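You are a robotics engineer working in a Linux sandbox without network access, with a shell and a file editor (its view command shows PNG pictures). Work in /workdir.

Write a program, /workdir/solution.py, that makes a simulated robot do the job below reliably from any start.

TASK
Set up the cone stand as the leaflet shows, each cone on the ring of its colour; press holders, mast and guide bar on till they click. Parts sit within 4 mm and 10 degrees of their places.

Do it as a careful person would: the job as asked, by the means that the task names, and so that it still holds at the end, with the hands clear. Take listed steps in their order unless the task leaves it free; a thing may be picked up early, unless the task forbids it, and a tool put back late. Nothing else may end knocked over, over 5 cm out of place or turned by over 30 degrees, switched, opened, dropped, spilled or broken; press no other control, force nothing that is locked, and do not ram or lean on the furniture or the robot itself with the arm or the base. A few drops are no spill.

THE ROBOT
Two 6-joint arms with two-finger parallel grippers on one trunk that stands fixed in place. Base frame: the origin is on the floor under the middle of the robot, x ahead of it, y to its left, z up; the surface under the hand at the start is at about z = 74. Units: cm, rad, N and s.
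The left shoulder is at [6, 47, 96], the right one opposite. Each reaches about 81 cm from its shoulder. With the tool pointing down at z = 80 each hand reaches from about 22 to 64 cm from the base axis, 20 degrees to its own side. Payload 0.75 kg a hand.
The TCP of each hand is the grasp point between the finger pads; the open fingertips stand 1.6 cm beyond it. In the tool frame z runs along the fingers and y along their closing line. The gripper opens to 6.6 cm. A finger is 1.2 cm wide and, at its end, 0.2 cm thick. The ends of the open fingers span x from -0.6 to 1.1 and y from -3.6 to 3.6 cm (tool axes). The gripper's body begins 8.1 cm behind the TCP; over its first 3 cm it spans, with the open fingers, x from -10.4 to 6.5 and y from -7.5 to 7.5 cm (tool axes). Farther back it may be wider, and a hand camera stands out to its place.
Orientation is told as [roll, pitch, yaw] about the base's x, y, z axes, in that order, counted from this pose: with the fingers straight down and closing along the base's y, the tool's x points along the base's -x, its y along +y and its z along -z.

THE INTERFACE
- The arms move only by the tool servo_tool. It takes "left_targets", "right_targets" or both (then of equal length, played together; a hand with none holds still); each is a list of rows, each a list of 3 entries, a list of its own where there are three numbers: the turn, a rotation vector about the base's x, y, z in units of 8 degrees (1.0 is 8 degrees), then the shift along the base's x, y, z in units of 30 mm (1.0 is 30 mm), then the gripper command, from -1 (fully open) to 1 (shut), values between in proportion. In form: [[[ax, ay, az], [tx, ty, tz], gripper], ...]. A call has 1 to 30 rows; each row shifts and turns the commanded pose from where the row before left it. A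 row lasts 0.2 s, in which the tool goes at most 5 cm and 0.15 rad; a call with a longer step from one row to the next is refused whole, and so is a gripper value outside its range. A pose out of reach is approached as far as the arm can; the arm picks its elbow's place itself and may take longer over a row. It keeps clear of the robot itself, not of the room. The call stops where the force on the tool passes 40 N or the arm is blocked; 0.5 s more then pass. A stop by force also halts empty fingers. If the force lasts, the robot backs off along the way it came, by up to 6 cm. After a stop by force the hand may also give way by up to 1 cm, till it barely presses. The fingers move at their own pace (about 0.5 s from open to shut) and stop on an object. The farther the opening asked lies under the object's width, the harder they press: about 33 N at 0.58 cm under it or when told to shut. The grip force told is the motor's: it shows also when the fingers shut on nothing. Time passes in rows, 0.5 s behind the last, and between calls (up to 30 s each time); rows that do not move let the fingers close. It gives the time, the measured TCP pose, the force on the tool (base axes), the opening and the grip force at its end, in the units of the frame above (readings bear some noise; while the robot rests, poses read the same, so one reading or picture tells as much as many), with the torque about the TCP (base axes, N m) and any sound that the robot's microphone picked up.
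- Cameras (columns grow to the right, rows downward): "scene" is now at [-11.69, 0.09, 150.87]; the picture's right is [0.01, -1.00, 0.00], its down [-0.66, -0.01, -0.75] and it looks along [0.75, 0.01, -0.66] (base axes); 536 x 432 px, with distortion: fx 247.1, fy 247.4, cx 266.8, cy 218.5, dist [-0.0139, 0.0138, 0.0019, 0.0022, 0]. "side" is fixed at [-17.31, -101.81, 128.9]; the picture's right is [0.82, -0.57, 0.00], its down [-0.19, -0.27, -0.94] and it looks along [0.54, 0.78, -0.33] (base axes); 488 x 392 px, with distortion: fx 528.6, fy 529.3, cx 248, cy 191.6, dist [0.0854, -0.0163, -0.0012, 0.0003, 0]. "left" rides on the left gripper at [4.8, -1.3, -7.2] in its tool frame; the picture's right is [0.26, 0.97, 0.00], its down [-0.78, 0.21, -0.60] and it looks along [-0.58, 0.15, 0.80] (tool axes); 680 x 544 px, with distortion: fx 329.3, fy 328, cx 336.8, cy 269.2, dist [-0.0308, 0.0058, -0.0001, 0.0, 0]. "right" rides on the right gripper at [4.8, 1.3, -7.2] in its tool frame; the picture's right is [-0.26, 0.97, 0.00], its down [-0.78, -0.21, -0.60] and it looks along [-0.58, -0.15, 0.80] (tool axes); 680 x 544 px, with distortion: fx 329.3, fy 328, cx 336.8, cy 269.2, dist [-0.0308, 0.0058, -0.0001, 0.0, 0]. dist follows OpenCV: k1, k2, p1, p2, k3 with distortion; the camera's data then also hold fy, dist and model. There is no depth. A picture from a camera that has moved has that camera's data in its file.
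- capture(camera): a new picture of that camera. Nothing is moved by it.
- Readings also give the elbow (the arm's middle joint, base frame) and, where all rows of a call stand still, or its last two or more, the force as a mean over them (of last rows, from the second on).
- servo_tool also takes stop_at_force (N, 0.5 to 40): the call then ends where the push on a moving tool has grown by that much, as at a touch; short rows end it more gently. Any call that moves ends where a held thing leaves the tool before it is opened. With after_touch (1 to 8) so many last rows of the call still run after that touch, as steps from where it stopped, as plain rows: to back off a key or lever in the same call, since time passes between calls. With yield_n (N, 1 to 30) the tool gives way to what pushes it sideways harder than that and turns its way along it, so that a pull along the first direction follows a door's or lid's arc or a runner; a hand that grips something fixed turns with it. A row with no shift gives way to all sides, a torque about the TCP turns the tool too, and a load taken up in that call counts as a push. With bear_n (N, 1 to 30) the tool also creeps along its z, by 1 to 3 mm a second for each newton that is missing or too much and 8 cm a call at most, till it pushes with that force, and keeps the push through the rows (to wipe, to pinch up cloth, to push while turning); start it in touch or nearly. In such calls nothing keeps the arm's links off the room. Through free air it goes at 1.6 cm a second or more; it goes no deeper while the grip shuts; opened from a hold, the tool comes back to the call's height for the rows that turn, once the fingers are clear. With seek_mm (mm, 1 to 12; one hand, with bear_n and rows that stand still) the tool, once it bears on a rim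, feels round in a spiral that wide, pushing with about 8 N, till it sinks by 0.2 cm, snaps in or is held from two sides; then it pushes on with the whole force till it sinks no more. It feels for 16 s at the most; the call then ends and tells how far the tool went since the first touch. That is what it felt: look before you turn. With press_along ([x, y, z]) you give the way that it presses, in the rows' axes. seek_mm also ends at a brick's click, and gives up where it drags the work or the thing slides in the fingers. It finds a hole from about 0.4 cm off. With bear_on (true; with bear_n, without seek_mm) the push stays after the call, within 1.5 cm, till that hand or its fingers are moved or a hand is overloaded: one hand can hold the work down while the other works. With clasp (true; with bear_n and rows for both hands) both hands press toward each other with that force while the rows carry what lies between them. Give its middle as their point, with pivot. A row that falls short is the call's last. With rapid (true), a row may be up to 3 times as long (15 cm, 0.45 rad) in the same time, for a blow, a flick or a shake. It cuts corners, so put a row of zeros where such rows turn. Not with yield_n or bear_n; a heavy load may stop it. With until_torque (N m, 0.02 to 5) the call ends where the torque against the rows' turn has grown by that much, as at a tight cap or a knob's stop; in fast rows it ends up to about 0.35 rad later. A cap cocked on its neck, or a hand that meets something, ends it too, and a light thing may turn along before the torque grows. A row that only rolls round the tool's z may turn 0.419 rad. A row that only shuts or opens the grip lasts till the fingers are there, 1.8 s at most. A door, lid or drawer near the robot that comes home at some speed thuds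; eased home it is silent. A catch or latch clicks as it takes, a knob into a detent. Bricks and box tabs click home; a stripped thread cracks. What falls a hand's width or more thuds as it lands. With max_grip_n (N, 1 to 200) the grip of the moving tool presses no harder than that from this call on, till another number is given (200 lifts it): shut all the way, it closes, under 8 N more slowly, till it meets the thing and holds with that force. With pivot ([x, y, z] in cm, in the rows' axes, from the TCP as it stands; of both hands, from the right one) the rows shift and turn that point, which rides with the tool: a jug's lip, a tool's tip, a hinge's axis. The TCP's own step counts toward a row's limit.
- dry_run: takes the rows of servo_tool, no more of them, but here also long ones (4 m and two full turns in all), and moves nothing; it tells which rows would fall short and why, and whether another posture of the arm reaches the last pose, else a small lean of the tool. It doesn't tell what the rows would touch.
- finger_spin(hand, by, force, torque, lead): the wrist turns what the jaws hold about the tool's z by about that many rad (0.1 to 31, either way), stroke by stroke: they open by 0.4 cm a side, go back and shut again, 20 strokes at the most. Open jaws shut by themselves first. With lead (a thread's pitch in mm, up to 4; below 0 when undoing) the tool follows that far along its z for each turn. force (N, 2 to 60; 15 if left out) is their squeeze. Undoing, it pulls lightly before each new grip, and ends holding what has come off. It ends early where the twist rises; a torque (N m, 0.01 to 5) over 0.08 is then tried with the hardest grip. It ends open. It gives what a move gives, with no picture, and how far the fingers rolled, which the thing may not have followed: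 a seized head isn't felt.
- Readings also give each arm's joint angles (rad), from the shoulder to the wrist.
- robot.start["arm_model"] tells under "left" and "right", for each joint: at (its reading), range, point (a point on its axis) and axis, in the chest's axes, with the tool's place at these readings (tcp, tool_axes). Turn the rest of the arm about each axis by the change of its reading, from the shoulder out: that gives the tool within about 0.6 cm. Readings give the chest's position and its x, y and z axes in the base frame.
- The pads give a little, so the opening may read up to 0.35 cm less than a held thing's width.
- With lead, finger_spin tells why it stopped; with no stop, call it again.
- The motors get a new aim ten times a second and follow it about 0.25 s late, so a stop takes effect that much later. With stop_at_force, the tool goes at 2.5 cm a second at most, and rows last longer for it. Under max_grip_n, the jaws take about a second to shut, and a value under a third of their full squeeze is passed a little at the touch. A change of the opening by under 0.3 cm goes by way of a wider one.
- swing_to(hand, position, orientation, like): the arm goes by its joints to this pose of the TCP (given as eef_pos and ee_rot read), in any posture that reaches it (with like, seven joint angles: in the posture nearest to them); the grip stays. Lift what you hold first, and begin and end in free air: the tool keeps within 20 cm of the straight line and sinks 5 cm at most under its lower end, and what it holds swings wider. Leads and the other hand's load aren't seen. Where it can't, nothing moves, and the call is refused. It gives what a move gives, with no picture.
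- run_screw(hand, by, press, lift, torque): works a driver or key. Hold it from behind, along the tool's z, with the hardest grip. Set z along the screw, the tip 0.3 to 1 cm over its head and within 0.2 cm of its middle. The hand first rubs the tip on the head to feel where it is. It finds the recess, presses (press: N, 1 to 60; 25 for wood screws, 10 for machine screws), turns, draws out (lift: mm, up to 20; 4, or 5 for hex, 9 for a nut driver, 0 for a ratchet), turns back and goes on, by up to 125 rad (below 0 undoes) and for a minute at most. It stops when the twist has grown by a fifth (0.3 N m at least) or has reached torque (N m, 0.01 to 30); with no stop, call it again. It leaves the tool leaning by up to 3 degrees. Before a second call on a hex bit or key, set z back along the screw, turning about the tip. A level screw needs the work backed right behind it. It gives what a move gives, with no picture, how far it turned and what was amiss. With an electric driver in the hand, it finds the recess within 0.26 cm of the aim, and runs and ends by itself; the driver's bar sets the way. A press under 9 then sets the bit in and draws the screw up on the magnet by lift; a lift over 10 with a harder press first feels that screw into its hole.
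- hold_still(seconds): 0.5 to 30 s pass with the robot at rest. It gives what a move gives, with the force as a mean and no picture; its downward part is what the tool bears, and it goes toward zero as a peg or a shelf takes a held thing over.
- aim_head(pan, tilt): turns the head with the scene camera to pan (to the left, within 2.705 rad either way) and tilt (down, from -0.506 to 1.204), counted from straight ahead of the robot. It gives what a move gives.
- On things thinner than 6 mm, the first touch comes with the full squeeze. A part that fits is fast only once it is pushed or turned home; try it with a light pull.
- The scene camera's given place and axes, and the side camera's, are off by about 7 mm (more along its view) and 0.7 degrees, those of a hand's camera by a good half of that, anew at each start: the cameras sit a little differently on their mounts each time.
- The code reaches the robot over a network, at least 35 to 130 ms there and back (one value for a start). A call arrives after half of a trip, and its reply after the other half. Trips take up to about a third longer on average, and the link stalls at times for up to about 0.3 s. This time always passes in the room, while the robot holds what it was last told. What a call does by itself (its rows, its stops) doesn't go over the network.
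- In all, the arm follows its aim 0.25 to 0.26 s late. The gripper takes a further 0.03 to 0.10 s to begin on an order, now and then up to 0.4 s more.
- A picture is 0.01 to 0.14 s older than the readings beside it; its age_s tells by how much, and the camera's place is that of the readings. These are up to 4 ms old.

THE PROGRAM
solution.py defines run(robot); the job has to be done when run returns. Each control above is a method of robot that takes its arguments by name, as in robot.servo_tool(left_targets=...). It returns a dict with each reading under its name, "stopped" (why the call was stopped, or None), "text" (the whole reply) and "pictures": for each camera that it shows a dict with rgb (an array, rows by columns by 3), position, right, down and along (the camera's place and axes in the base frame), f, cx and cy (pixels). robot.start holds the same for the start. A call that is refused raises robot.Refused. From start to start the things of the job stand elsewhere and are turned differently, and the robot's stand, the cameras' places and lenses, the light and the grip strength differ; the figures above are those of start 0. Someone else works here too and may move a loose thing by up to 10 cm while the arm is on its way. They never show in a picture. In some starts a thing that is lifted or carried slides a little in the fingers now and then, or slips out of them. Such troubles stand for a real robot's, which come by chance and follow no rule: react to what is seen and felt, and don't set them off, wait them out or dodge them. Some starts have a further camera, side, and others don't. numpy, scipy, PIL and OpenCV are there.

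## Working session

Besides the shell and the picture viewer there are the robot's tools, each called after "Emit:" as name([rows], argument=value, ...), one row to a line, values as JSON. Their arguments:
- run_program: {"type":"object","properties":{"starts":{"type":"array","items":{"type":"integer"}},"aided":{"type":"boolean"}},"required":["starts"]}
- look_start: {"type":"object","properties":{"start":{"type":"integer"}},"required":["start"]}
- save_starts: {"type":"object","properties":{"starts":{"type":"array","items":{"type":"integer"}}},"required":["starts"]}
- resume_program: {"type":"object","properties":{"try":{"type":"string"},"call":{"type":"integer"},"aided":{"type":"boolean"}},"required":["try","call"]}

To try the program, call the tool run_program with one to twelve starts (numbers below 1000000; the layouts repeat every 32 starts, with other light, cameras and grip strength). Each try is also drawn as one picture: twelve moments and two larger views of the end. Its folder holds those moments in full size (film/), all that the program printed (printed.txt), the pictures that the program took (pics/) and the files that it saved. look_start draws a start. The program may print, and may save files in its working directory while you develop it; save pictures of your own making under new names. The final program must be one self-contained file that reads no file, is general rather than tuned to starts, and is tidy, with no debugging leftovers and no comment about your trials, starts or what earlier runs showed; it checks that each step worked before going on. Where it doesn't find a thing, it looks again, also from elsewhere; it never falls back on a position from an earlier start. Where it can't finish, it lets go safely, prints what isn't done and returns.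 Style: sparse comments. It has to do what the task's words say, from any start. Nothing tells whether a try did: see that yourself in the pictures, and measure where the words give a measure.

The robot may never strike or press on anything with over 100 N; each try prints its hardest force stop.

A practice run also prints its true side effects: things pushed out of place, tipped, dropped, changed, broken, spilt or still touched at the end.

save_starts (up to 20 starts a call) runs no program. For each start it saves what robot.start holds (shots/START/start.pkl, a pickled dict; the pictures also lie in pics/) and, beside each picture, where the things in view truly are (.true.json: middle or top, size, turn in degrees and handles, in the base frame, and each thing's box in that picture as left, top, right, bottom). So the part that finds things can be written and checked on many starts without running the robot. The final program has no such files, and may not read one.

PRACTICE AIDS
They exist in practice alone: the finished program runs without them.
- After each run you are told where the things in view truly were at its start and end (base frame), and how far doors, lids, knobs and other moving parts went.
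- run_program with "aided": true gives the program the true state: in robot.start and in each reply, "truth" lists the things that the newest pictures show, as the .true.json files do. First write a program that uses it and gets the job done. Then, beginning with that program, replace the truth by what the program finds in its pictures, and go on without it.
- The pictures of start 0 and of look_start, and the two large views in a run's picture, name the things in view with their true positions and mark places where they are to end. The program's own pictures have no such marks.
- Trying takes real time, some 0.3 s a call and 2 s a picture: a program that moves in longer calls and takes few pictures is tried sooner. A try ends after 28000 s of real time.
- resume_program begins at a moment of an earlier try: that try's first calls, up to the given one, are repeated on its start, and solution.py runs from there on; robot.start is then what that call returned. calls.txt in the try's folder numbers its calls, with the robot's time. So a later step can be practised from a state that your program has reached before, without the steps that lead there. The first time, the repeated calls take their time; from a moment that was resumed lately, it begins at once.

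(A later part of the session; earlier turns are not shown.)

```bash
cd /workdir && ls && wc -l src/*.py
```

```text
a2.py
base0.py
base1.py
col.py
dev.py
e1.py
e2.py
e3.py
e4.py
e5.py
e6.py
e7.py
e8.py
e9.py
ed.py
fake.py
fall.sh
fing.pkl
fing.py
kin.py
layouts.pkl
lv.py
mk.sh
mont.py
ov.py
pics
pnp.pkl
ringcal.py
runs
shapefit.py
shots
sim.py
solution.py
src
src_old1
src_old2
src_old3
start0
t1.py
t10.py
t11.py
t12.py
t13.py
t14.py
t15.py
t16.py
t17.py
t18.py
t19.py
t2.py
t20.py
t21.py
t22.py
t23.py
t24.py
t3.py
t4.py
t5.py
t6.py
t7.py
t8.py
t9.py
v
xlib.py
   86 src/a_math.py
  305 src/b_vision.py
  133 src/c_models.py
  125 src/c_parts.py
  258 src/d_arm.py
  115 src/e_space.py
  164 src/f_plan.py
  168 src/g_find.py
  264 src/h_job.py
  411 src/i_job.py
 2029 total
```

```bash
cd /workdir && cat src/a_math.py src/e_space.py
```

```text
"""Sets up the overlock cone stand: holders, cones, mast, guide bar. Units: cm, rad, N."""
import copy

import cv2
import numpy as np
from scipy.optimize import linear_sum_assignment
from scipy.sparse.csgraph import dijkstra
from scipy.spatial import ConvexHull
from scipy.spatial.transform import Rotation

EX, EY, EZ = np.eye(3)
DEG = np.pi / 180


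# ---------------------------------------------------------------- poses

def unit(v):
    return v / np.maximum(np.linalg.norm(v, axis=-1, keepdims=True), 1e-9)


def turn(v):
    return cv2.Rodrigues(np.asarray(v, float))[0]


def turn_of(R):
    return Rotation.from_matrix(R).as_rotvec()


def about(axis, a):
    i, j = (axis + 1) % 3, (axis + 2) % 3
    R = np.zeros(np.shape(a) + (3, 3))
    R[..., axis, axis] = 1
    R[..., i, i] = R[..., j, j] = np.cos(a)
    R[..., j, i], R[..., i, j] = np.sin(a), -np.sin(a)
    return R


def turn_onto(a, b):
    axis = np.cross(a, b)
    if np.linalg.norm(axis) < 1e-9:
        axis = np.cross(a, EX if abs(a[0]) < 0.9 else EY) * 1e-6
    return turn(unit(axis * 1e6) * angle(a, b))


def angle(a, b):
    return np.arccos(np.clip(unit(a) @ unit(b), -1, 1))


def pose(p=(0, 0, 0), R=np.eye(3)):
    T = np.zeros(np.broadcast_shapes(np.shape(p)[:-1], np.shape(R)[:-2]) + (4, 4))
    T[..., :3, :3], T[..., :3, 3], T[..., 3, 3] = R, p, 1
    return T


def inv(T):
    R = np.swapaxes(T[..., :3, :3], -1, -2)
    return pose(-(R @ T[..., :3, 3:])[..., 0], R)


def apply(T, X):
    if T.ndim > 2:
        return np.asarray(X) @ np.swapaxes(T[..., :3, :3], -1, -2) + T[..., None, :3, 3]
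    return np.asarray(X) @ T[:3, :3].T + T[:3, 3]


def nudge(T, x):
    """T shifted by x[:3] and turned about its origin by x[3:], both in the outer axes."""
    return pose(T[:3, 3] + x[:3], turn(x[3:]) @ T[:3, :3])


def shifted(T, d):
    return pose(T[..., :3, 3] + d, T[..., :3, :3])


def between(A, B):
    return np.r_[B[:3, 3] - A[:3, 3], turn_of(B[:3, :3] @ A[:3, :3].T)]


def moved_cov(cov, lever):
    G = np.eye(6)
    G[:3, 3:] = np.cross(np.eye(3), lever).T
    return G @ cov @ G.T


def soft(x, zero, one):
    return np.clip((x - zero) / (one - zero), 0, 1)


# ---------------------------------------------------------------- free space

FAR = 3.0
TABLE = [Solid(both(300), both(300), (0, TABLE_Z))]
TRUNK = [Solid((-80, 18.5), both(70), (60, 83.5))] + [frustum(11, 8, 83, 97, y, 6) for y in both(47)]
WALL = [Solid(both(200), (69, 200), both(200))]
UNKNOWN = ([Solid(both(300), both(300), (0, BOARD_Z + 11))], pose())


def distances(bodies, P, reach):
    """Distance from each point to the nearest body (solids, pose), where that is under reach."""
    flat, reach = P.reshape(-1, 3), np.broadcast_to(reach, P.shape[:-1]).ravel()
    out = reach.copy()
    low, high = flat.min(0) - reach.max(), flat.max(0) + reach.max()
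    for solids, T in bodies:
        middles, halves = apply(T, [s.middle for s in solids]), np.array([s.half for s in solids]) @ np.abs(T[:3, :3]).T
        least, most = (middles - halves).min(0) - 0.5, (middles + halves).max(0) + 0.5
        if (least > high).any() or (most < low).any():
            continue
        near = np.flatnonzero(flat[:, 2] - reach < most[2])
        near = near[(np.maximum(least - flat[near], flat[near] - most).max(1) < reach[near])]
        if len(near):
            local = apply(inv(T), flat[near])
            out[near] = np.minimum(out[near], np.min([s.distance(local) for s in solids], 0))
    return out.reshape(P.shape[:-1])


def apart(A, radii, B, others):
    """Least gap between each set of balls in A (sets, balls, 3) and the balls B."""
    flat = A.reshape(-1, 3)
    squares = (flat ** 2).sum(1)[:, None] - 2 * flat @ B.T + (B ** 2).sum(1)
    return ((np.sqrt(np.maximum(squares, 0)) - others).min(1).reshape(A.shape[:-1]) - radii).min(-1)


def stretch(a, b, step):
    return np.linspace(a, b, int(np.abs(b - a).max() / step) + 2)


class Room:
    """What stands where, and ways through it."""

    def __init__(self, errors, parts):
        self.errors, self.parts = errors, parts
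        self.board = self.leaflet = None
        self.unsure = True
        self.random = np.random.default_rng(0)

    def obstacles(self, without=()):
        """What stands on the table and the board."""
        if self.board is None:
            return [([Solid((55, 150), both(60), (0, 101))], pose())]
        fixed = [(RESTS, self.board), (LEAFLET_SOLIDS, self.leaflet), (BASE_SOLIDS, self.errors.frame())]
        return fixed + [(p.kind.solids, p.T) for p in self.parts if p.known and p not in without]

    def bodies(self, without=(), wary=False):
        """Everything solid; if wary, also the space in which a missing part may be."""
        furniture = [] if self.board is None else [([BOARD_SOLID], self.board), (WALL, self.board)]
        return [(TABLE, pose()), (TRUNK, pose())] + furniture + self.obstacles(without) + [UNKNOWN] * bool(wary and self.unsure)

    def ground(self, P):
        """Height of the table, the board or the base under points."""
        over = lambda T, solid: (np.abs(apply(inv(T), P)[..., :2]) < solid.half[:2]).all(-1)
        return np.select([over(self.errors.frame(), BASE_SOLIDS[0]), over(self.board, BOARD_SOLID)], [BASE_Z, BOARD_Z], TABLE_Z)

    def clearance(self, arm, q, gap, bodies, grip=None, shell=None, other=None):
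        """Room (cm, FAR at most) round the arm at each row of q; other is the other arm's balls."""
        P, radii = arm.balls(q, gap, grip, shell)
        room = (distances(bodies, P, radii + FAR) - radii).min(1)
        return room if other is None else np.minimum(room, apart(P, radii, *other))

    def standing(self, arm, q=None):
        P, radii = arm.balls((arm.q if q is None else q)[None], arm.gap)
        return P[0], radii

    def route(self, arm, goal, margin=2.0):
        """Joint waypoints to goal that keep the margin, except where the two ends have less."""
        load, other, ends = arm.load, self.standing(arm.other), np.array([arm.q, goal])
        grip, shell = (inv(load.local), load.kind.shell) if load else (None, None)
        bodies = self.bodies([load], self.clearance(arm, ends, arm.span, [UNKNOWN], grip, shell).min() > 0)
        room = lambda q: self.clearance(arm, q, arm.span, bodies, grip, shell, other)
        marks = lambda q: arm.balls(q, arm.gap, grip, shell)[0][:, ::6]
        end_room, end_marks = room(ends), marks(ends)

        def free(q):
            away = np.linalg.norm(marks(q)[:, None] - end_marks, axis=-1).min(-1)
            return (room(q) >= np.minimum((end_room - 0.3 + 0.2 * away).min(1), margin)) & (arm.ease(q) > -0.2)

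        nodes, blocked, open_ways = ends, [], set()
        for width in (0, 0.15, 0.3, 0.5, 0.8):
            if width:
                share = self.random.uniform(-0.1, 1.1, (160, 1)).clip(0, 1)
                q = ends[0] + share * (ends[1] - ends[0]) + width * self.random.normal(size=(160, 6)) * [0.6, 1, 1, 1, 1, 1]
                q = q[arm.ease(q) > 0]
                nodes = np.r_[nodes, q[free(q)][:50]] if len(q) else nodes
            spots = np.c_[marks(nodes).reshape(len(nodes), -1) / 3, 6 * nodes]
            cost = np.linalg.norm(spots[:, None] - spots, axis=-1) + 3
            for _ in range(60):
                for a, b in blocked:
                    cost[a, b] = cost[b, a] = np.inf
                before = dijkstra(cost, indices=1, return_predecessors=True)[1]
                if before[0] < 0:
                    break
                chain = [0]
                while chain[-1] != 1:
                    chain.append(before[chain[-1]])
                for a, b in zip(chain, chain[1:]):
                    if (a, b) not in open_ways and not free(stretch(nodes[a], nodes[b], 0.025)).all():
                        blocked.append((a, b))
                        break
                    open_ways.add((a, b))
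                else:
                    return nodes[chain]
        return None
```

```bash
cd /workdir && cat src/d_arm.py src/f_plan.py
```

```text
# ---------------------------------------------------------------- arms

UPPER, BEND, FORE, HAND = 30.585, 0.19596, 30.0, 19.97
LOWEST = np.array([-2.9, -1.7, 0.45, -2.97, 0.17, -2.97])
HIGHEST = np.array([2.9, 1.17, 2.95, 2.97, 2.1, 2.97])
STIFFNESS = np.array([70, 250, 290, 40, 110, 20.0])
JITTER = np.array([0.1, 0.12, 0.15, 0.35, 0.3, 0.35]) * DEG
OPEN = 6.6
HAND_BODY = [Piece(block(*box), "any") for box in (
    (both(2.2), both(7.5), (-7.3, -10.2)), ((-10.4, 6.5), both(2.4), (-7.5, -13)), (both(3), both(3), (-10, -23)))]


class Trouble(Exception):
    pass


def forward(side, q):
    """Tool poses and elbows, seen from the shoulder, for joint angles q (..., 6)."""
    waist = about(2, side * q[..., 0])
    fore = waist @ about(1, q[..., 1] + q[..., 2])
    elbow = UPPER * (waist @ about(1, q[..., 1] + BEND))[..., 2]
    R = fore @ about(2, side * q[..., 3]) @ about(1, q[..., 4]) @ about(2, side * q[..., 5])
    return pose(elbow + FORE * fore[..., 2] + HAND * R[..., 2], R), elbow


def inverse(side, T):
    """Joint angles with the wrist bent forward; beyond reach the elbow comes out straight."""
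    wrist = T[..., :3, 3] - HAND * T[..., :3, 2]
    heading, span = np.arctan2(wrist[..., 1], wrist[..., 0]), np.linalg.norm(wrist, axis=-1)
    bend = np.arccos(np.clip((span ** 2 - UPPER ** 2 - FORE ** 2) / (2 * UPPER * FORE), -1, 1))
    lean = np.arccos(wrist[..., 2] / span) - np.arctan2(FORE * np.sin(bend), UPPER + FORE * np.cos(bend))
    W = np.swapaxes(about(2, heading) @ about(1, lean + bend), -1, -2) @ T[..., :3, :3]
    return np.stack([side * heading, lean - BEND, bend + BEND, side * np.arctan2(W[..., 1, 2], W[..., 0, 2]),
                     np.arccos(np.clip(W[..., 2, 2], -1, 1)), side * np.arctan2(W[..., 2, 1], -W[..., 2, 0])], -1)


class Errors:
    """One Kalman filter for where the base stands and for what each arm's readings get wrong."""

    # Per arm: joint offsets, the shoulder's shift and lean, the tool's shift, and a rest that holds only nearby.
    ARM = np.r_[np.array([1, 1.5, 1.5, 2, 2.5, 3]) * DEG, 1.3, 1.3, 0.7, [0.15 * DEG] * 2, [0.06] * 3,
                [0.07] * 3, [0.15 * DEG] * 3]
    DRIFT = np.r_[[0.03 * DEG] * 6, [0.02] * 3, [0] * 11]

    def __init__(self):
        self.x = np.zeros(43)
        self.cov = np.diag(np.r_[0, 0, 0, self.ARM, self.ARM] ** 2)

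    def frame(self):
        return pose([self.x[0], self.x[1], BASE_Z], about(2, self.x[2]))

    def place_base(self, T, shift, twist):
        self.x[:3] = T[0, 3], T[1, 3], np.arctan2(T[1, 0], T[0, 0])
        self.doubt_base(shift, twist)

    def doubt_base(self, shift, twist):
        self.cov[:3, :3] += np.diag([shift, shift, twist * DEG]) ** 2

    def moved_far(self, arm):
        rest = arm.slots[14:]
        self.x[rest], self.cov[rest], self.cov[:, rest] = 0, 0, 0
        self.cov[rest, rest] = self.ARM[14:] ** 2
        self.cov[arm.slots, arm.slots] += self.DRIFT ** 2

    def slopes(self, arm, seen):
        """How far the base, at that pose in the tool frame, is from its place, and how that depends on the state."""
        miss, H = between(self.frame(), arm.tool() @ seen), np.zeros((6, len(self.x)))
        for i in np.r_[:3, arm.slots]:
            self.x[i] += 1e-4
            H[:, i] = (between(self.frame(), arm.tool() @ seen) - miss) * 1e4
            self.x[i] -= 1e-4
        return miss, H

    def base_cov(self, arm):
        _, H = self.slopes(arm, inv(arm.tool()) @ self.frame())
        return H @ self.cov @ H.T

    def learn(self, arm, fit):
        seen, before = inv(arm.tool()) @ fit.T, self.x.copy()
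        for _ in range(3):
            miss, H = self.slopes(arm, seen)
            miss = miss + H @ (before - self.x)
            weight = np.linalg.inv(H @ self.cov @ H.T + 2 * np.linalg.inv(fit.info))
            gain = self.cov @ H.T @ weight
            self.x = before - gain @ miss
        if miss @ weight @ miss > 80:
            self.x = before
            return False
        self.cov = self.cov - gain @ H @ self.cov
        return True


def hand_balls(side, gap):
    """Balls that fill the hand; the last column is the room that each wants beyond its radius."""
    finger = np.array([[x, y + gap / 2, z, r, room] for z, xs, y, r, room in (
        (1.35, (0.05, 0.55), 0.13, 0.27, 0), (0.7, (-0.15, 0.6), 0.33, 0.38, 0), (-0.1, (-0.35, 0.65), 0.55, 0.5, 0.05),
        (-1.2, (-0.6, 0.7), 0.85, 0.65, 0.1), (-2.5, (-0.9, 0.8), 1.2, 0.85, 0.2), (-4, (-1.3, 1.1), 1.55, 1.05, 0.3),
        (-6, (-1.8, 0, 1.9), 1.75, 1.3, 0.4)) for x in xs])
    body = [[0, y, -8.9, 2.0, 0.5] for y in (-6, -3, 0, 3, 6)] + [[0, 0, z, 3.4, 0.7] for z in (-13, -17, -21)]
    cameras = [[5.4, 1.3 * side, -8.1, 1.7, 0.4], [3.3, 0, -9.5, 1.7, 0.4], [-8.2, 0, -11.2, 3, 0.4], [-5, 0, -11.5, 3, 0.4]]
    return np.r_[finger, finger * [1, -1, 1, 1, 1], cameras, body]


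class Arm:
    """One arm. Joint angles are as read; poses are true ones, by errors learnt from views of the base."""

    def __init__(self, robot, name, errors):
        self.robot, self.name, self.side = robot, name, 1 if name == "right" else -1
        self.shoulder = np.array(robot.start["chest position"], float) + [5.99, -47.0 * self.side, 0]
        self.errors, self.slots = errors, np.arange(20) + (23 if self.side > 0 else 3)
        self.play = np.array([0.1, 0.85, 0.5, 0.25, 0.2, 0.2]) * DEG
        self.play_cov = np.tile(np.diag([DEG, 0.2 * DEG]) ** 2, (6, 1, 1))
        self.opening = OPEN
        self.heard = []
        self.read(robot.start)
        self.aim = self.q.copy()
        self.gain = 1.0
        self.mount = self.other = self.load = None

    def read(self, reply):
        R = Rotation.from_euler("xyz", reply[self.name + "_ee_rot"]).as_matrix() @ np.diag([-1.0, 1, -1])
        self.told = pose(reply[self.name + "_eef_pos"], R)
        coarse = np.delete(reply[self.name + "_joint angles"], 2)
        fine = inverse(self.side, shifted(self.told, -self.shoulder))
        self.q = coarse + np.clip((fine - coarse) / 2, -0.06 * DEG, 0.06 * DEG)
        self.gap = reply[self.name + "_finger_gap"]
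        self.reply = reply

    @property
    def span(self):
        return max(self.gap, self.opening)

    def corrections(self):
        e = self.errors.x[self.slots]
        return e[:6], pose(self.shoulder + e[6:9], turn(np.r_[e[9:11], 0])), pose(e[11:14] + e[14:17], turn(e[17:]))

    def tool(self, q=None):
        offsets, foot, tip = self.corrections()
        return foot @ forward(self.side, (self.q if q is None else q) + offsets)[0] @ tip

    frame = tool

    def solve(self, T):
        offsets, foot, tip = self.corrections()
        return inverse(self.side, inv(foot) @ T @ inv(tip)) - offsets

    def ease(self, q):
        """How far (1 at most) joint angles are from a limit, a straight elbow and a straight wrist."""
        true = q + self.corrections()[0]
        room = np.minimum(np.minimum(q, true) - LOWEST, HIGHEST - q)
        return np.minimum(room.min(-1) / 0.35, 1)

    def balls(self, q, gap, grip=None, shell=None):
        """Centres (poses, balls, 3) and radii of the balls that fill the arm and what it carries."""
        offsets, foot, _ = self.corrections()
        T, hand = self.tool(q), hand_balls(self.side, gap)
        points, radii = hand[:, :3], hand[:, 3] + hand[:, 4]
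        if shell is not None:
            points, radii = np.r_[points, apply(inv(grip), shell[:, :3])], np.r_[radii, shell[:, 3]]
        elbow = apply(foot, forward(self.side, q + offsets)[1])
        wrist = T[:, :3, 3] - HAND * T[:, :3, 2]
        links = [elbow + k * (wrist - elbow) for k in np.linspace(0, 0.85, 6)] + [(elbow + foot[:3, 3]) / 2]
        return np.concatenate([apply(T, points), np.stack(links, 1)], 1), np.r_[radii, 6.5, 6.5, 5, 4.5, 4.5, 4.5, 5]

    def cover(self):
        """Pieces, in the tool frame, that may hide things from the other hand's camera."""
        return finger_model(self.gap)[1] + HAND_BODY

    def rows_for(self, aims, opening):
        rows, last = [], self.aim
        for aim in aims:
            for parts in range(1, 40):
                T, _ = forward(self.side, np.linspace(last, aim, parts + 1))
                steps = np.array([between(a, b) for a, b in zip(T, T[1:])])
                if (np.linalg.norm(steps.reshape(-1, 2, 3), axis=2) < [4.6, 0.14]).all():
                    break
            for step, q in zip(steps, np.linspace(last, aim, parts + 1)[1:]):
                rows.append(([list(step[3:] / (8 * DEG)), list(step[:3] / 3), 1 - opening / (OPEN / 2)], q))
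            last = aim
        return rows

    def send(self, aims, **options):
        """Plays joint aims. False if the arm was stopped or fell short."""
        rows = self.rows_for(aims, self.opening)
        for first in range(0, len(rows), 30):
            part = rows[first:first + 30]
            reply = self.robot.servo_tool(**{self.name + "_targets": [row for row, _ in part]}, **options)
            self.read(reply)
            self.heard += [str(reply["heard"])] if reply.get("heard") else []
            self.aim = part[-1][1]
            if reply["stopped"] or any("out of reach" in key for key in reply):
                self.lost_aim()
                return False
        return True

    def lost_aim(self):
        self.aim = self.q.copy()
        self.play_cov[:, 0, 0] += DEG ** 2

    def follow(self, path, free=True, **options):
        """Moves through joint waypoints, aiming past them by each joint's play, and eases off at the end."""
        aims, last, start, way = [], self.q, self.q, np.zeros(6)
        for q in path:
            way = np.where(np.abs(q - last) > JITTER / 3, np.sign(q - last), way)
            if not aims:
                aims.append(last + way * self.play)
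            aims.append(q + way * self.play)
            last = q
        if not self.send(aims + [aims[-1], aims[-1], last], **options):
            return False
        travel = np.abs(self.q - start).max()
        self.play_cov += np.diag([0.008 * travel + 0.03 * DEG, 0.003 * travel + 0.01 * DEG]) ** 2
        for i in np.flatnonzero(way * free):
            h = np.array([1, way[i]])
            gain = self.play_cov[i] @ h / (h @ self.play_cov[i] @ h + JITTER[i] ** 2)
            bias, more = gain * (last[i] - self.q[i])
            self.aim[i] -= bias
            self.play[i] = np.clip(self.play[i] + more, 0, 2 * DEG)
            self.play_cov[i] -= np.outer(gain, h @ self.play_cov[i])
        return True

    def jacobian(self):
        T = self.tool()
        return np.stack([between(T, self.tool(self.q + 1e-5 * e)) for e in np.eye(6)], 1) * 1e5

    def strain(self, force, point):
        """How far the aim must lie past the joints for the hand to push with that force at that point."""
        torque = self.jacobian().T @ np.r_[force, np.cross(point - self.tool()[:3, 3], force)]
        return torque / 100 / STIFFNESS

    def line(self, goal, pace, start=None):
        """Joint waypoints along the straight way to a pose, pace cm apart."""
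        start = self.tool() if start is None else start
        way = between(start, goal)
        count = int(max(np.linalg.norm(way[:3]) / pace, np.linalg.norm(way[3:]) / (0.04 * pace))) + 1
        return self.solve(np.array([nudge(start, way * k / count) for k in range(1, count + 1)]))

    def settle(self, goal, within, tries=3):
        """Corrects the hand's place till the readings show it there; gives what is left (cm)."""
        for left in range(tries, -1, -1):
            miss = between(self.tool(), goal)
            miss = np.linalg.norm(miss[:3]) + 6 * np.linalg.norm(miss[3:])
            if miss < within or not left or not self.follow([self.solve(goal)]):
                return miss

    def grip(self, opening, **options):
        self.opening = opening
        self.send([self.aim] * 3, **options)

    def capture(self):
        view = View(self.robot.capture(camera=self.name)["pictures"][self.name], self.gain)
        view.T = self.mount
        view.paint(view.blocked, finger_model(self.gap)[1], np.eye(4))
        view.blocked = cv2.dilate(view.blocked, np.ones((7, 7), np.uint8))
        view.T = self.tool() @ self.mount
        return view


# ---------------------------------------------------------------- choosing grips and viewpoints

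BACK = 7.0
PARKED = np.array([0.0, -0.35, 1.75, 0.0, 1.5, 0.0])


def backed(T, d):
    return T @ pose(-d * EZ)


def best_first(scores, count):
    """Indices of the highest finite scores."""
    order = np.argsort(-scores, axis=None)[:count]
    return [np.unravel_index(i, scores.shape) for i in order if np.isfinite(scores.flat[i])]


def rate_stops(room, arm, tools, gap, bodies, lift, back=BACK, slack=0.0):
    """Scores tool poses that the open hand comes to, or leaves, along its fingers; it must also reach lift higher."""
    shape, tools = tools.shape[:-2], tools.reshape(-1, 4, 4)
    stops = arm.solve(np.array([tools, backed(tools, back * 0.4), backed(tools, back), shifted(tools, lift * EZ)]))
    ease = arm.ease(stops).min(0) + slack
    good = np.flatnonzero((ease > 0) & (np.abs(stops - stops[0]).max((0, 2)) < 0.7))
    clear = np.full(len(tools), 1.0)
    for q, wanted in zip(stops, (0, 0.1, 0.4)):
        if len(good):
            clear[good] = np.minimum(clear[good], room.clearance(arm, q[good], gap, bodies) - wanted + 1.5 * slack)
            good = good[clear[good] > 0]
    scores = np.full(len(tools), -np.inf)
    scores[good] = np.sqrt(ease[good]) + 2 * np.sqrt(clear[good]) - 0.1 * np.abs(stops[0, good, 3])
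    return scores.reshape(shape)


def rate_picks(room, arm, part):
    """Scores, by grip and turn, for taking a part from where it lies."""
    kind = part.kind
    tools = part.T @ kind.turns @ (kind.grips @ pose(-0.4 * ~kind.firm[:, None] * EZ))[:, None]
    scores = rate_stops(room, arm, tools, kind.wide, room.bodies(), 4.5)
    if scores.max() < 0.7:
        scores = rate_stops(room, arm, tools, kind.wide, room.bodies(), 4.5, slack=0.2) - 2
    return scores + kind.likings[:, None] / 2


def rate_seats(room, arm, part, seat, more=()):
    """Scores, by grip and turn, for lowering a part into a seat and letting go of it."""
    kind = part.kind
    bodies = room.bodies([part]) + [(kind.solids, seat), *more]
    scores = rate_stops(room, arm, seat @ kind.turns @ kind.grips[:, None], kind.narrow, bodies, kind.entry + 2.2, 4.5)
    return scores + np.where(kind.firm, kind.likings / 2, -np.inf)[:, None]


def best_turn(room, arm, part, seat):
    """The turn in which the part, as it is held now, goes best into the seat; None if in none."""
    kind = part.kind
    tools = seat @ kind.turns @ inv(part.local)
    for slack in (0, 0.2):
        scores = rate_stops(room, arm, tools, kind.narrow, room.bodies([part]), kind.entry + 2.2, 4.5, slack)
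        if np.isfinite(scores).any():
            return kind.turns[scores.argmax()]
    return None


def plan_handover(room, giver, part, held, wishes):
    """Where to hold a part out and how the other hand takes it: (score, giver's joints, grip, turn), or None.

    held is the giver's grip, wishes are scores for the taker's grips."""
    kind, taker = part.kind, giver.other
    turns = np.arange(0, len(kind.turns), 1 + kind.round)
    pairs = np.array([(g, t) for g, in best_first(wishes, 600 // len(turns)) for t in turns]).reshape(-1, 2)
    if not len(pairs):
        return None
    grips = kind.turns[pairs[:, 1]] @ kind.grips[pairs[:, 0]]
    mine, theirs = (hand_balls(arm.side, kind.wide) for arm in (giver, taker))
    gaps = np.min([apart(apply(backed(grips, d), theirs[:, :3]), theirs[:, 3] + theirs[:, 4],
                         apply(held, mine[:, :3]), mine[:, 3] + mine[:, 4]) for d in (0, 3)], 0)
    own = np.min([distances([(kind.solids, pose())], apply(backed(grips, d), theirs[:, :3]), 9) - theirs[:, 3] - theirs[:, 4]
                  for d in (0, 3)], (0, 2))
    worth = np.where((gaps > 0.5) & (own > 0.1), wishes[pairs[:, 0]] + np.minimum(gaps, 2.5) / 2, -np.inf)
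    chosen = [i for i, in best_first(worth, 60)]
    if not chosen:
        return None
    pairs, grips, worth = pairs[chosen], grips[chosen], worth[chosen]

    base = room.errors.frame()[:3, 3]
    spots = np.c_[room.random.uniform(max(base[0] - 21, 27), base[0] - 3, 2500), room.random.uniform(-14, 14, 2500),
                  room.random.uniform(90, 106, 2500)]
    R = Rotation.from_quat(room.random.normal(size=(2500, 4))).as_matrix()
    stations = pose(spots - R @ kind.middle, R)
    q = giver.solve(stations @ held)
    ease = np.minimum(giver.ease(q), giver.ease(giver.solve(backed(stations @ held, 5))))
    stations, q, ease, spots = (a[ease > 0.3] for a in (stations, q, ease, spots))
    if not len(q):
        return None
    bodies = room.bodies([part])
    clear = room.clearance(giver, q, kind.wide, bodies, held, kind.shell)
    tools = stations[:, None] @ grips
    taking = np.minimum(taker.ease(taker.solve(tools)), taker.ease(taker.solve(backed(tools, BACK))))
    scores = worth + taking + (ease - spots[:, 2] / 20 + 4.5 - 0.15 * np.abs(q[:, 3]))[:, None]
    for s, g in best_first(np.where((taking > 0.3) & (clear > 2.2)[:, None], scores, -np.inf), 40):
        there = room.standing(giver, q[s])
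        stops = taker.solve(np.array([backed(tools[s, g], d) for d in (0, 3, BACK)]))
        arms = apart(*(a[:, -12:] if a.ndim > 1 else a[-12:] for a in taker.balls(stops, kind.wide)), *there)
        if np.ptp(stops, axis=0).max() < 0.7 and arms.min() > 1.5 \
                and room.clearance(taker, stops, kind.wide, bodies).min() > 2:
            return scores[s, g], q[s], pairs[g, 0], pairs[g, 1]
    return None


def plan_rests(room, arm, part, taker):
    """Poses, best first, in which the held part can be put down in a free place, within the taker's reach."""
    kind, count = part.kind, 6000
    rests = np.array([R for R, _ in kind.rests if abs(R[2, 2]) > 0.99 or abs(R[2, 2]) < 0.3])
    upright = rests[:, 2, 2] > 0.99
    spin = room.random.integers(2, size=count) * np.pi if kind is BAR_KIND else room.random.uniform(0, 2 * np.pi, count)
    odds = np.where(upright, 1 / max(upright.sum(), 1), 0.5 / len(rests))
    R = rests[room.random.choice(len(rests), count, p=odds / odds.sum())] @ about(2, spin)
    T = pose(apply(room.board, room.random.uniform([-14, -42, 0], [14, 42, 0], (count, 3))) - R @ kind.middle, R)
    P = apply(T, np.concatenate([piece.points[::2] for piece in part.pieces]))
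    T[:, 2, 3] += room.ground(P[:, 0]) - P[..., 2].min(1)
    T = T[arm.ease(arm.solve(T @ inv(part.local))) > 0.1][:700]
    if not len(T):
        return []
    P = apply(T, kind.shell[:, :3])
    level = np.ptp([room.ground(P + d) for d in ring(1.5, n=4)], axis=(0, 2)) == 0
    free = distances(room.obstacles([part]), P, 5).min(1)
    scores = rate_stops(room, arm, T @ inv(part.local), kind.narrow, room.bodies([part]), 4, 4.5)
    far = np.maximum(np.linalg.norm(P.mean(1) - taker.shoulder, axis=1) - 58, 0)
    scores = np.where(level & (free > 2), scores + free / 3 + 2 * T[:, 2, 2] - far / 4, -np.inf)
    return [T[i] for i, in best_first(scores, 14)]


def plan_view(room, arm, points, distance, along, insist=1.0, later=None):
    """Joints from which the hand camera sees the points, from about that far and along about that direction.

    later are joints that the other arm will go to meanwhile."""
    target, eye = points.mean(0), arm.mount[:3, 3]
    sight = arm.mount[:3, :3] @ unit(np.array([0, -0.3, 1]))
    heading, tilt, roll, scale = (a.ravel() for a in np.meshgrid(
        np.arange(0, 360, 15), np.arange(0, 91, 15), (0, 60, -60, 120, -120, 180), (0.85, 1, 1.25, 1.6)))
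    R = about(2, heading * DEG) @ about(1, np.pi - tilt * DEG) @ about(2, roll * DEG)
    tools = pose(target - (R @ (eye + (distance * scale)[:, None] * sight)[..., None])[..., 0], R)
    q = arm.solve(tools)
    scores = np.minimum(arm.ease(q), 0.6) + 2 * insist * (R @ sight) @ unit(along) - 2 * np.abs(np.log(scale))
    scores = np.where(arm.ease(q) > 0.1, scores - 0.08 * np.abs(q - arm.q).sum(1), -np.inf)
    chosen = [i for i, in best_first(scores, 500)]
    if not chosen:
        return None
    tools, q, scores = tools[chosen], q[chosen], scores[chosen]
    other = room.standing(arm.other)
    clear = np.minimum(room.clearance(arm, q, arm.span, room.bodies(wary=later is None), other=other),
                       room.clearance(arm, q, arm.span, [], other=room.standing(arm.other, later)))
    if clear.max() < 1.5:
        return None
    tools, q, scores = (a[clear >= min(clear.max(), 2.2)] for a in (tools, q, scores))
    local, eyes = apply(inv(tools), points), apply(tools, [eye])
    C = apply(inv(arm.mount), local)
    seen = (np.abs(C[..., :2]) < C[..., 2:] * [0.9, 0.7]).all(-1)
    for piece in finger_model(arm.span)[1]:
        seen &= ~piece.hides(eye, local.reshape(-1, 3), 0.2).reshape(seen.shape)
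    rays = points[:, None] + unit(eyes - points)[:, :, None] * np.r_[1.8:8:1.0, 8.5:0.8 * distance:1.5][:, None]
    seen &= distances(room.bodies(), rays, 0.5).min(-1) > 0.05
    seen &= apart(rays.reshape(seen.size, -1, 3), 0, other[0], other[1] - 0.3).reshape(seen.shape) > 0
    return q[np.argmax(scores + 5 * seen.mean(1))]
```

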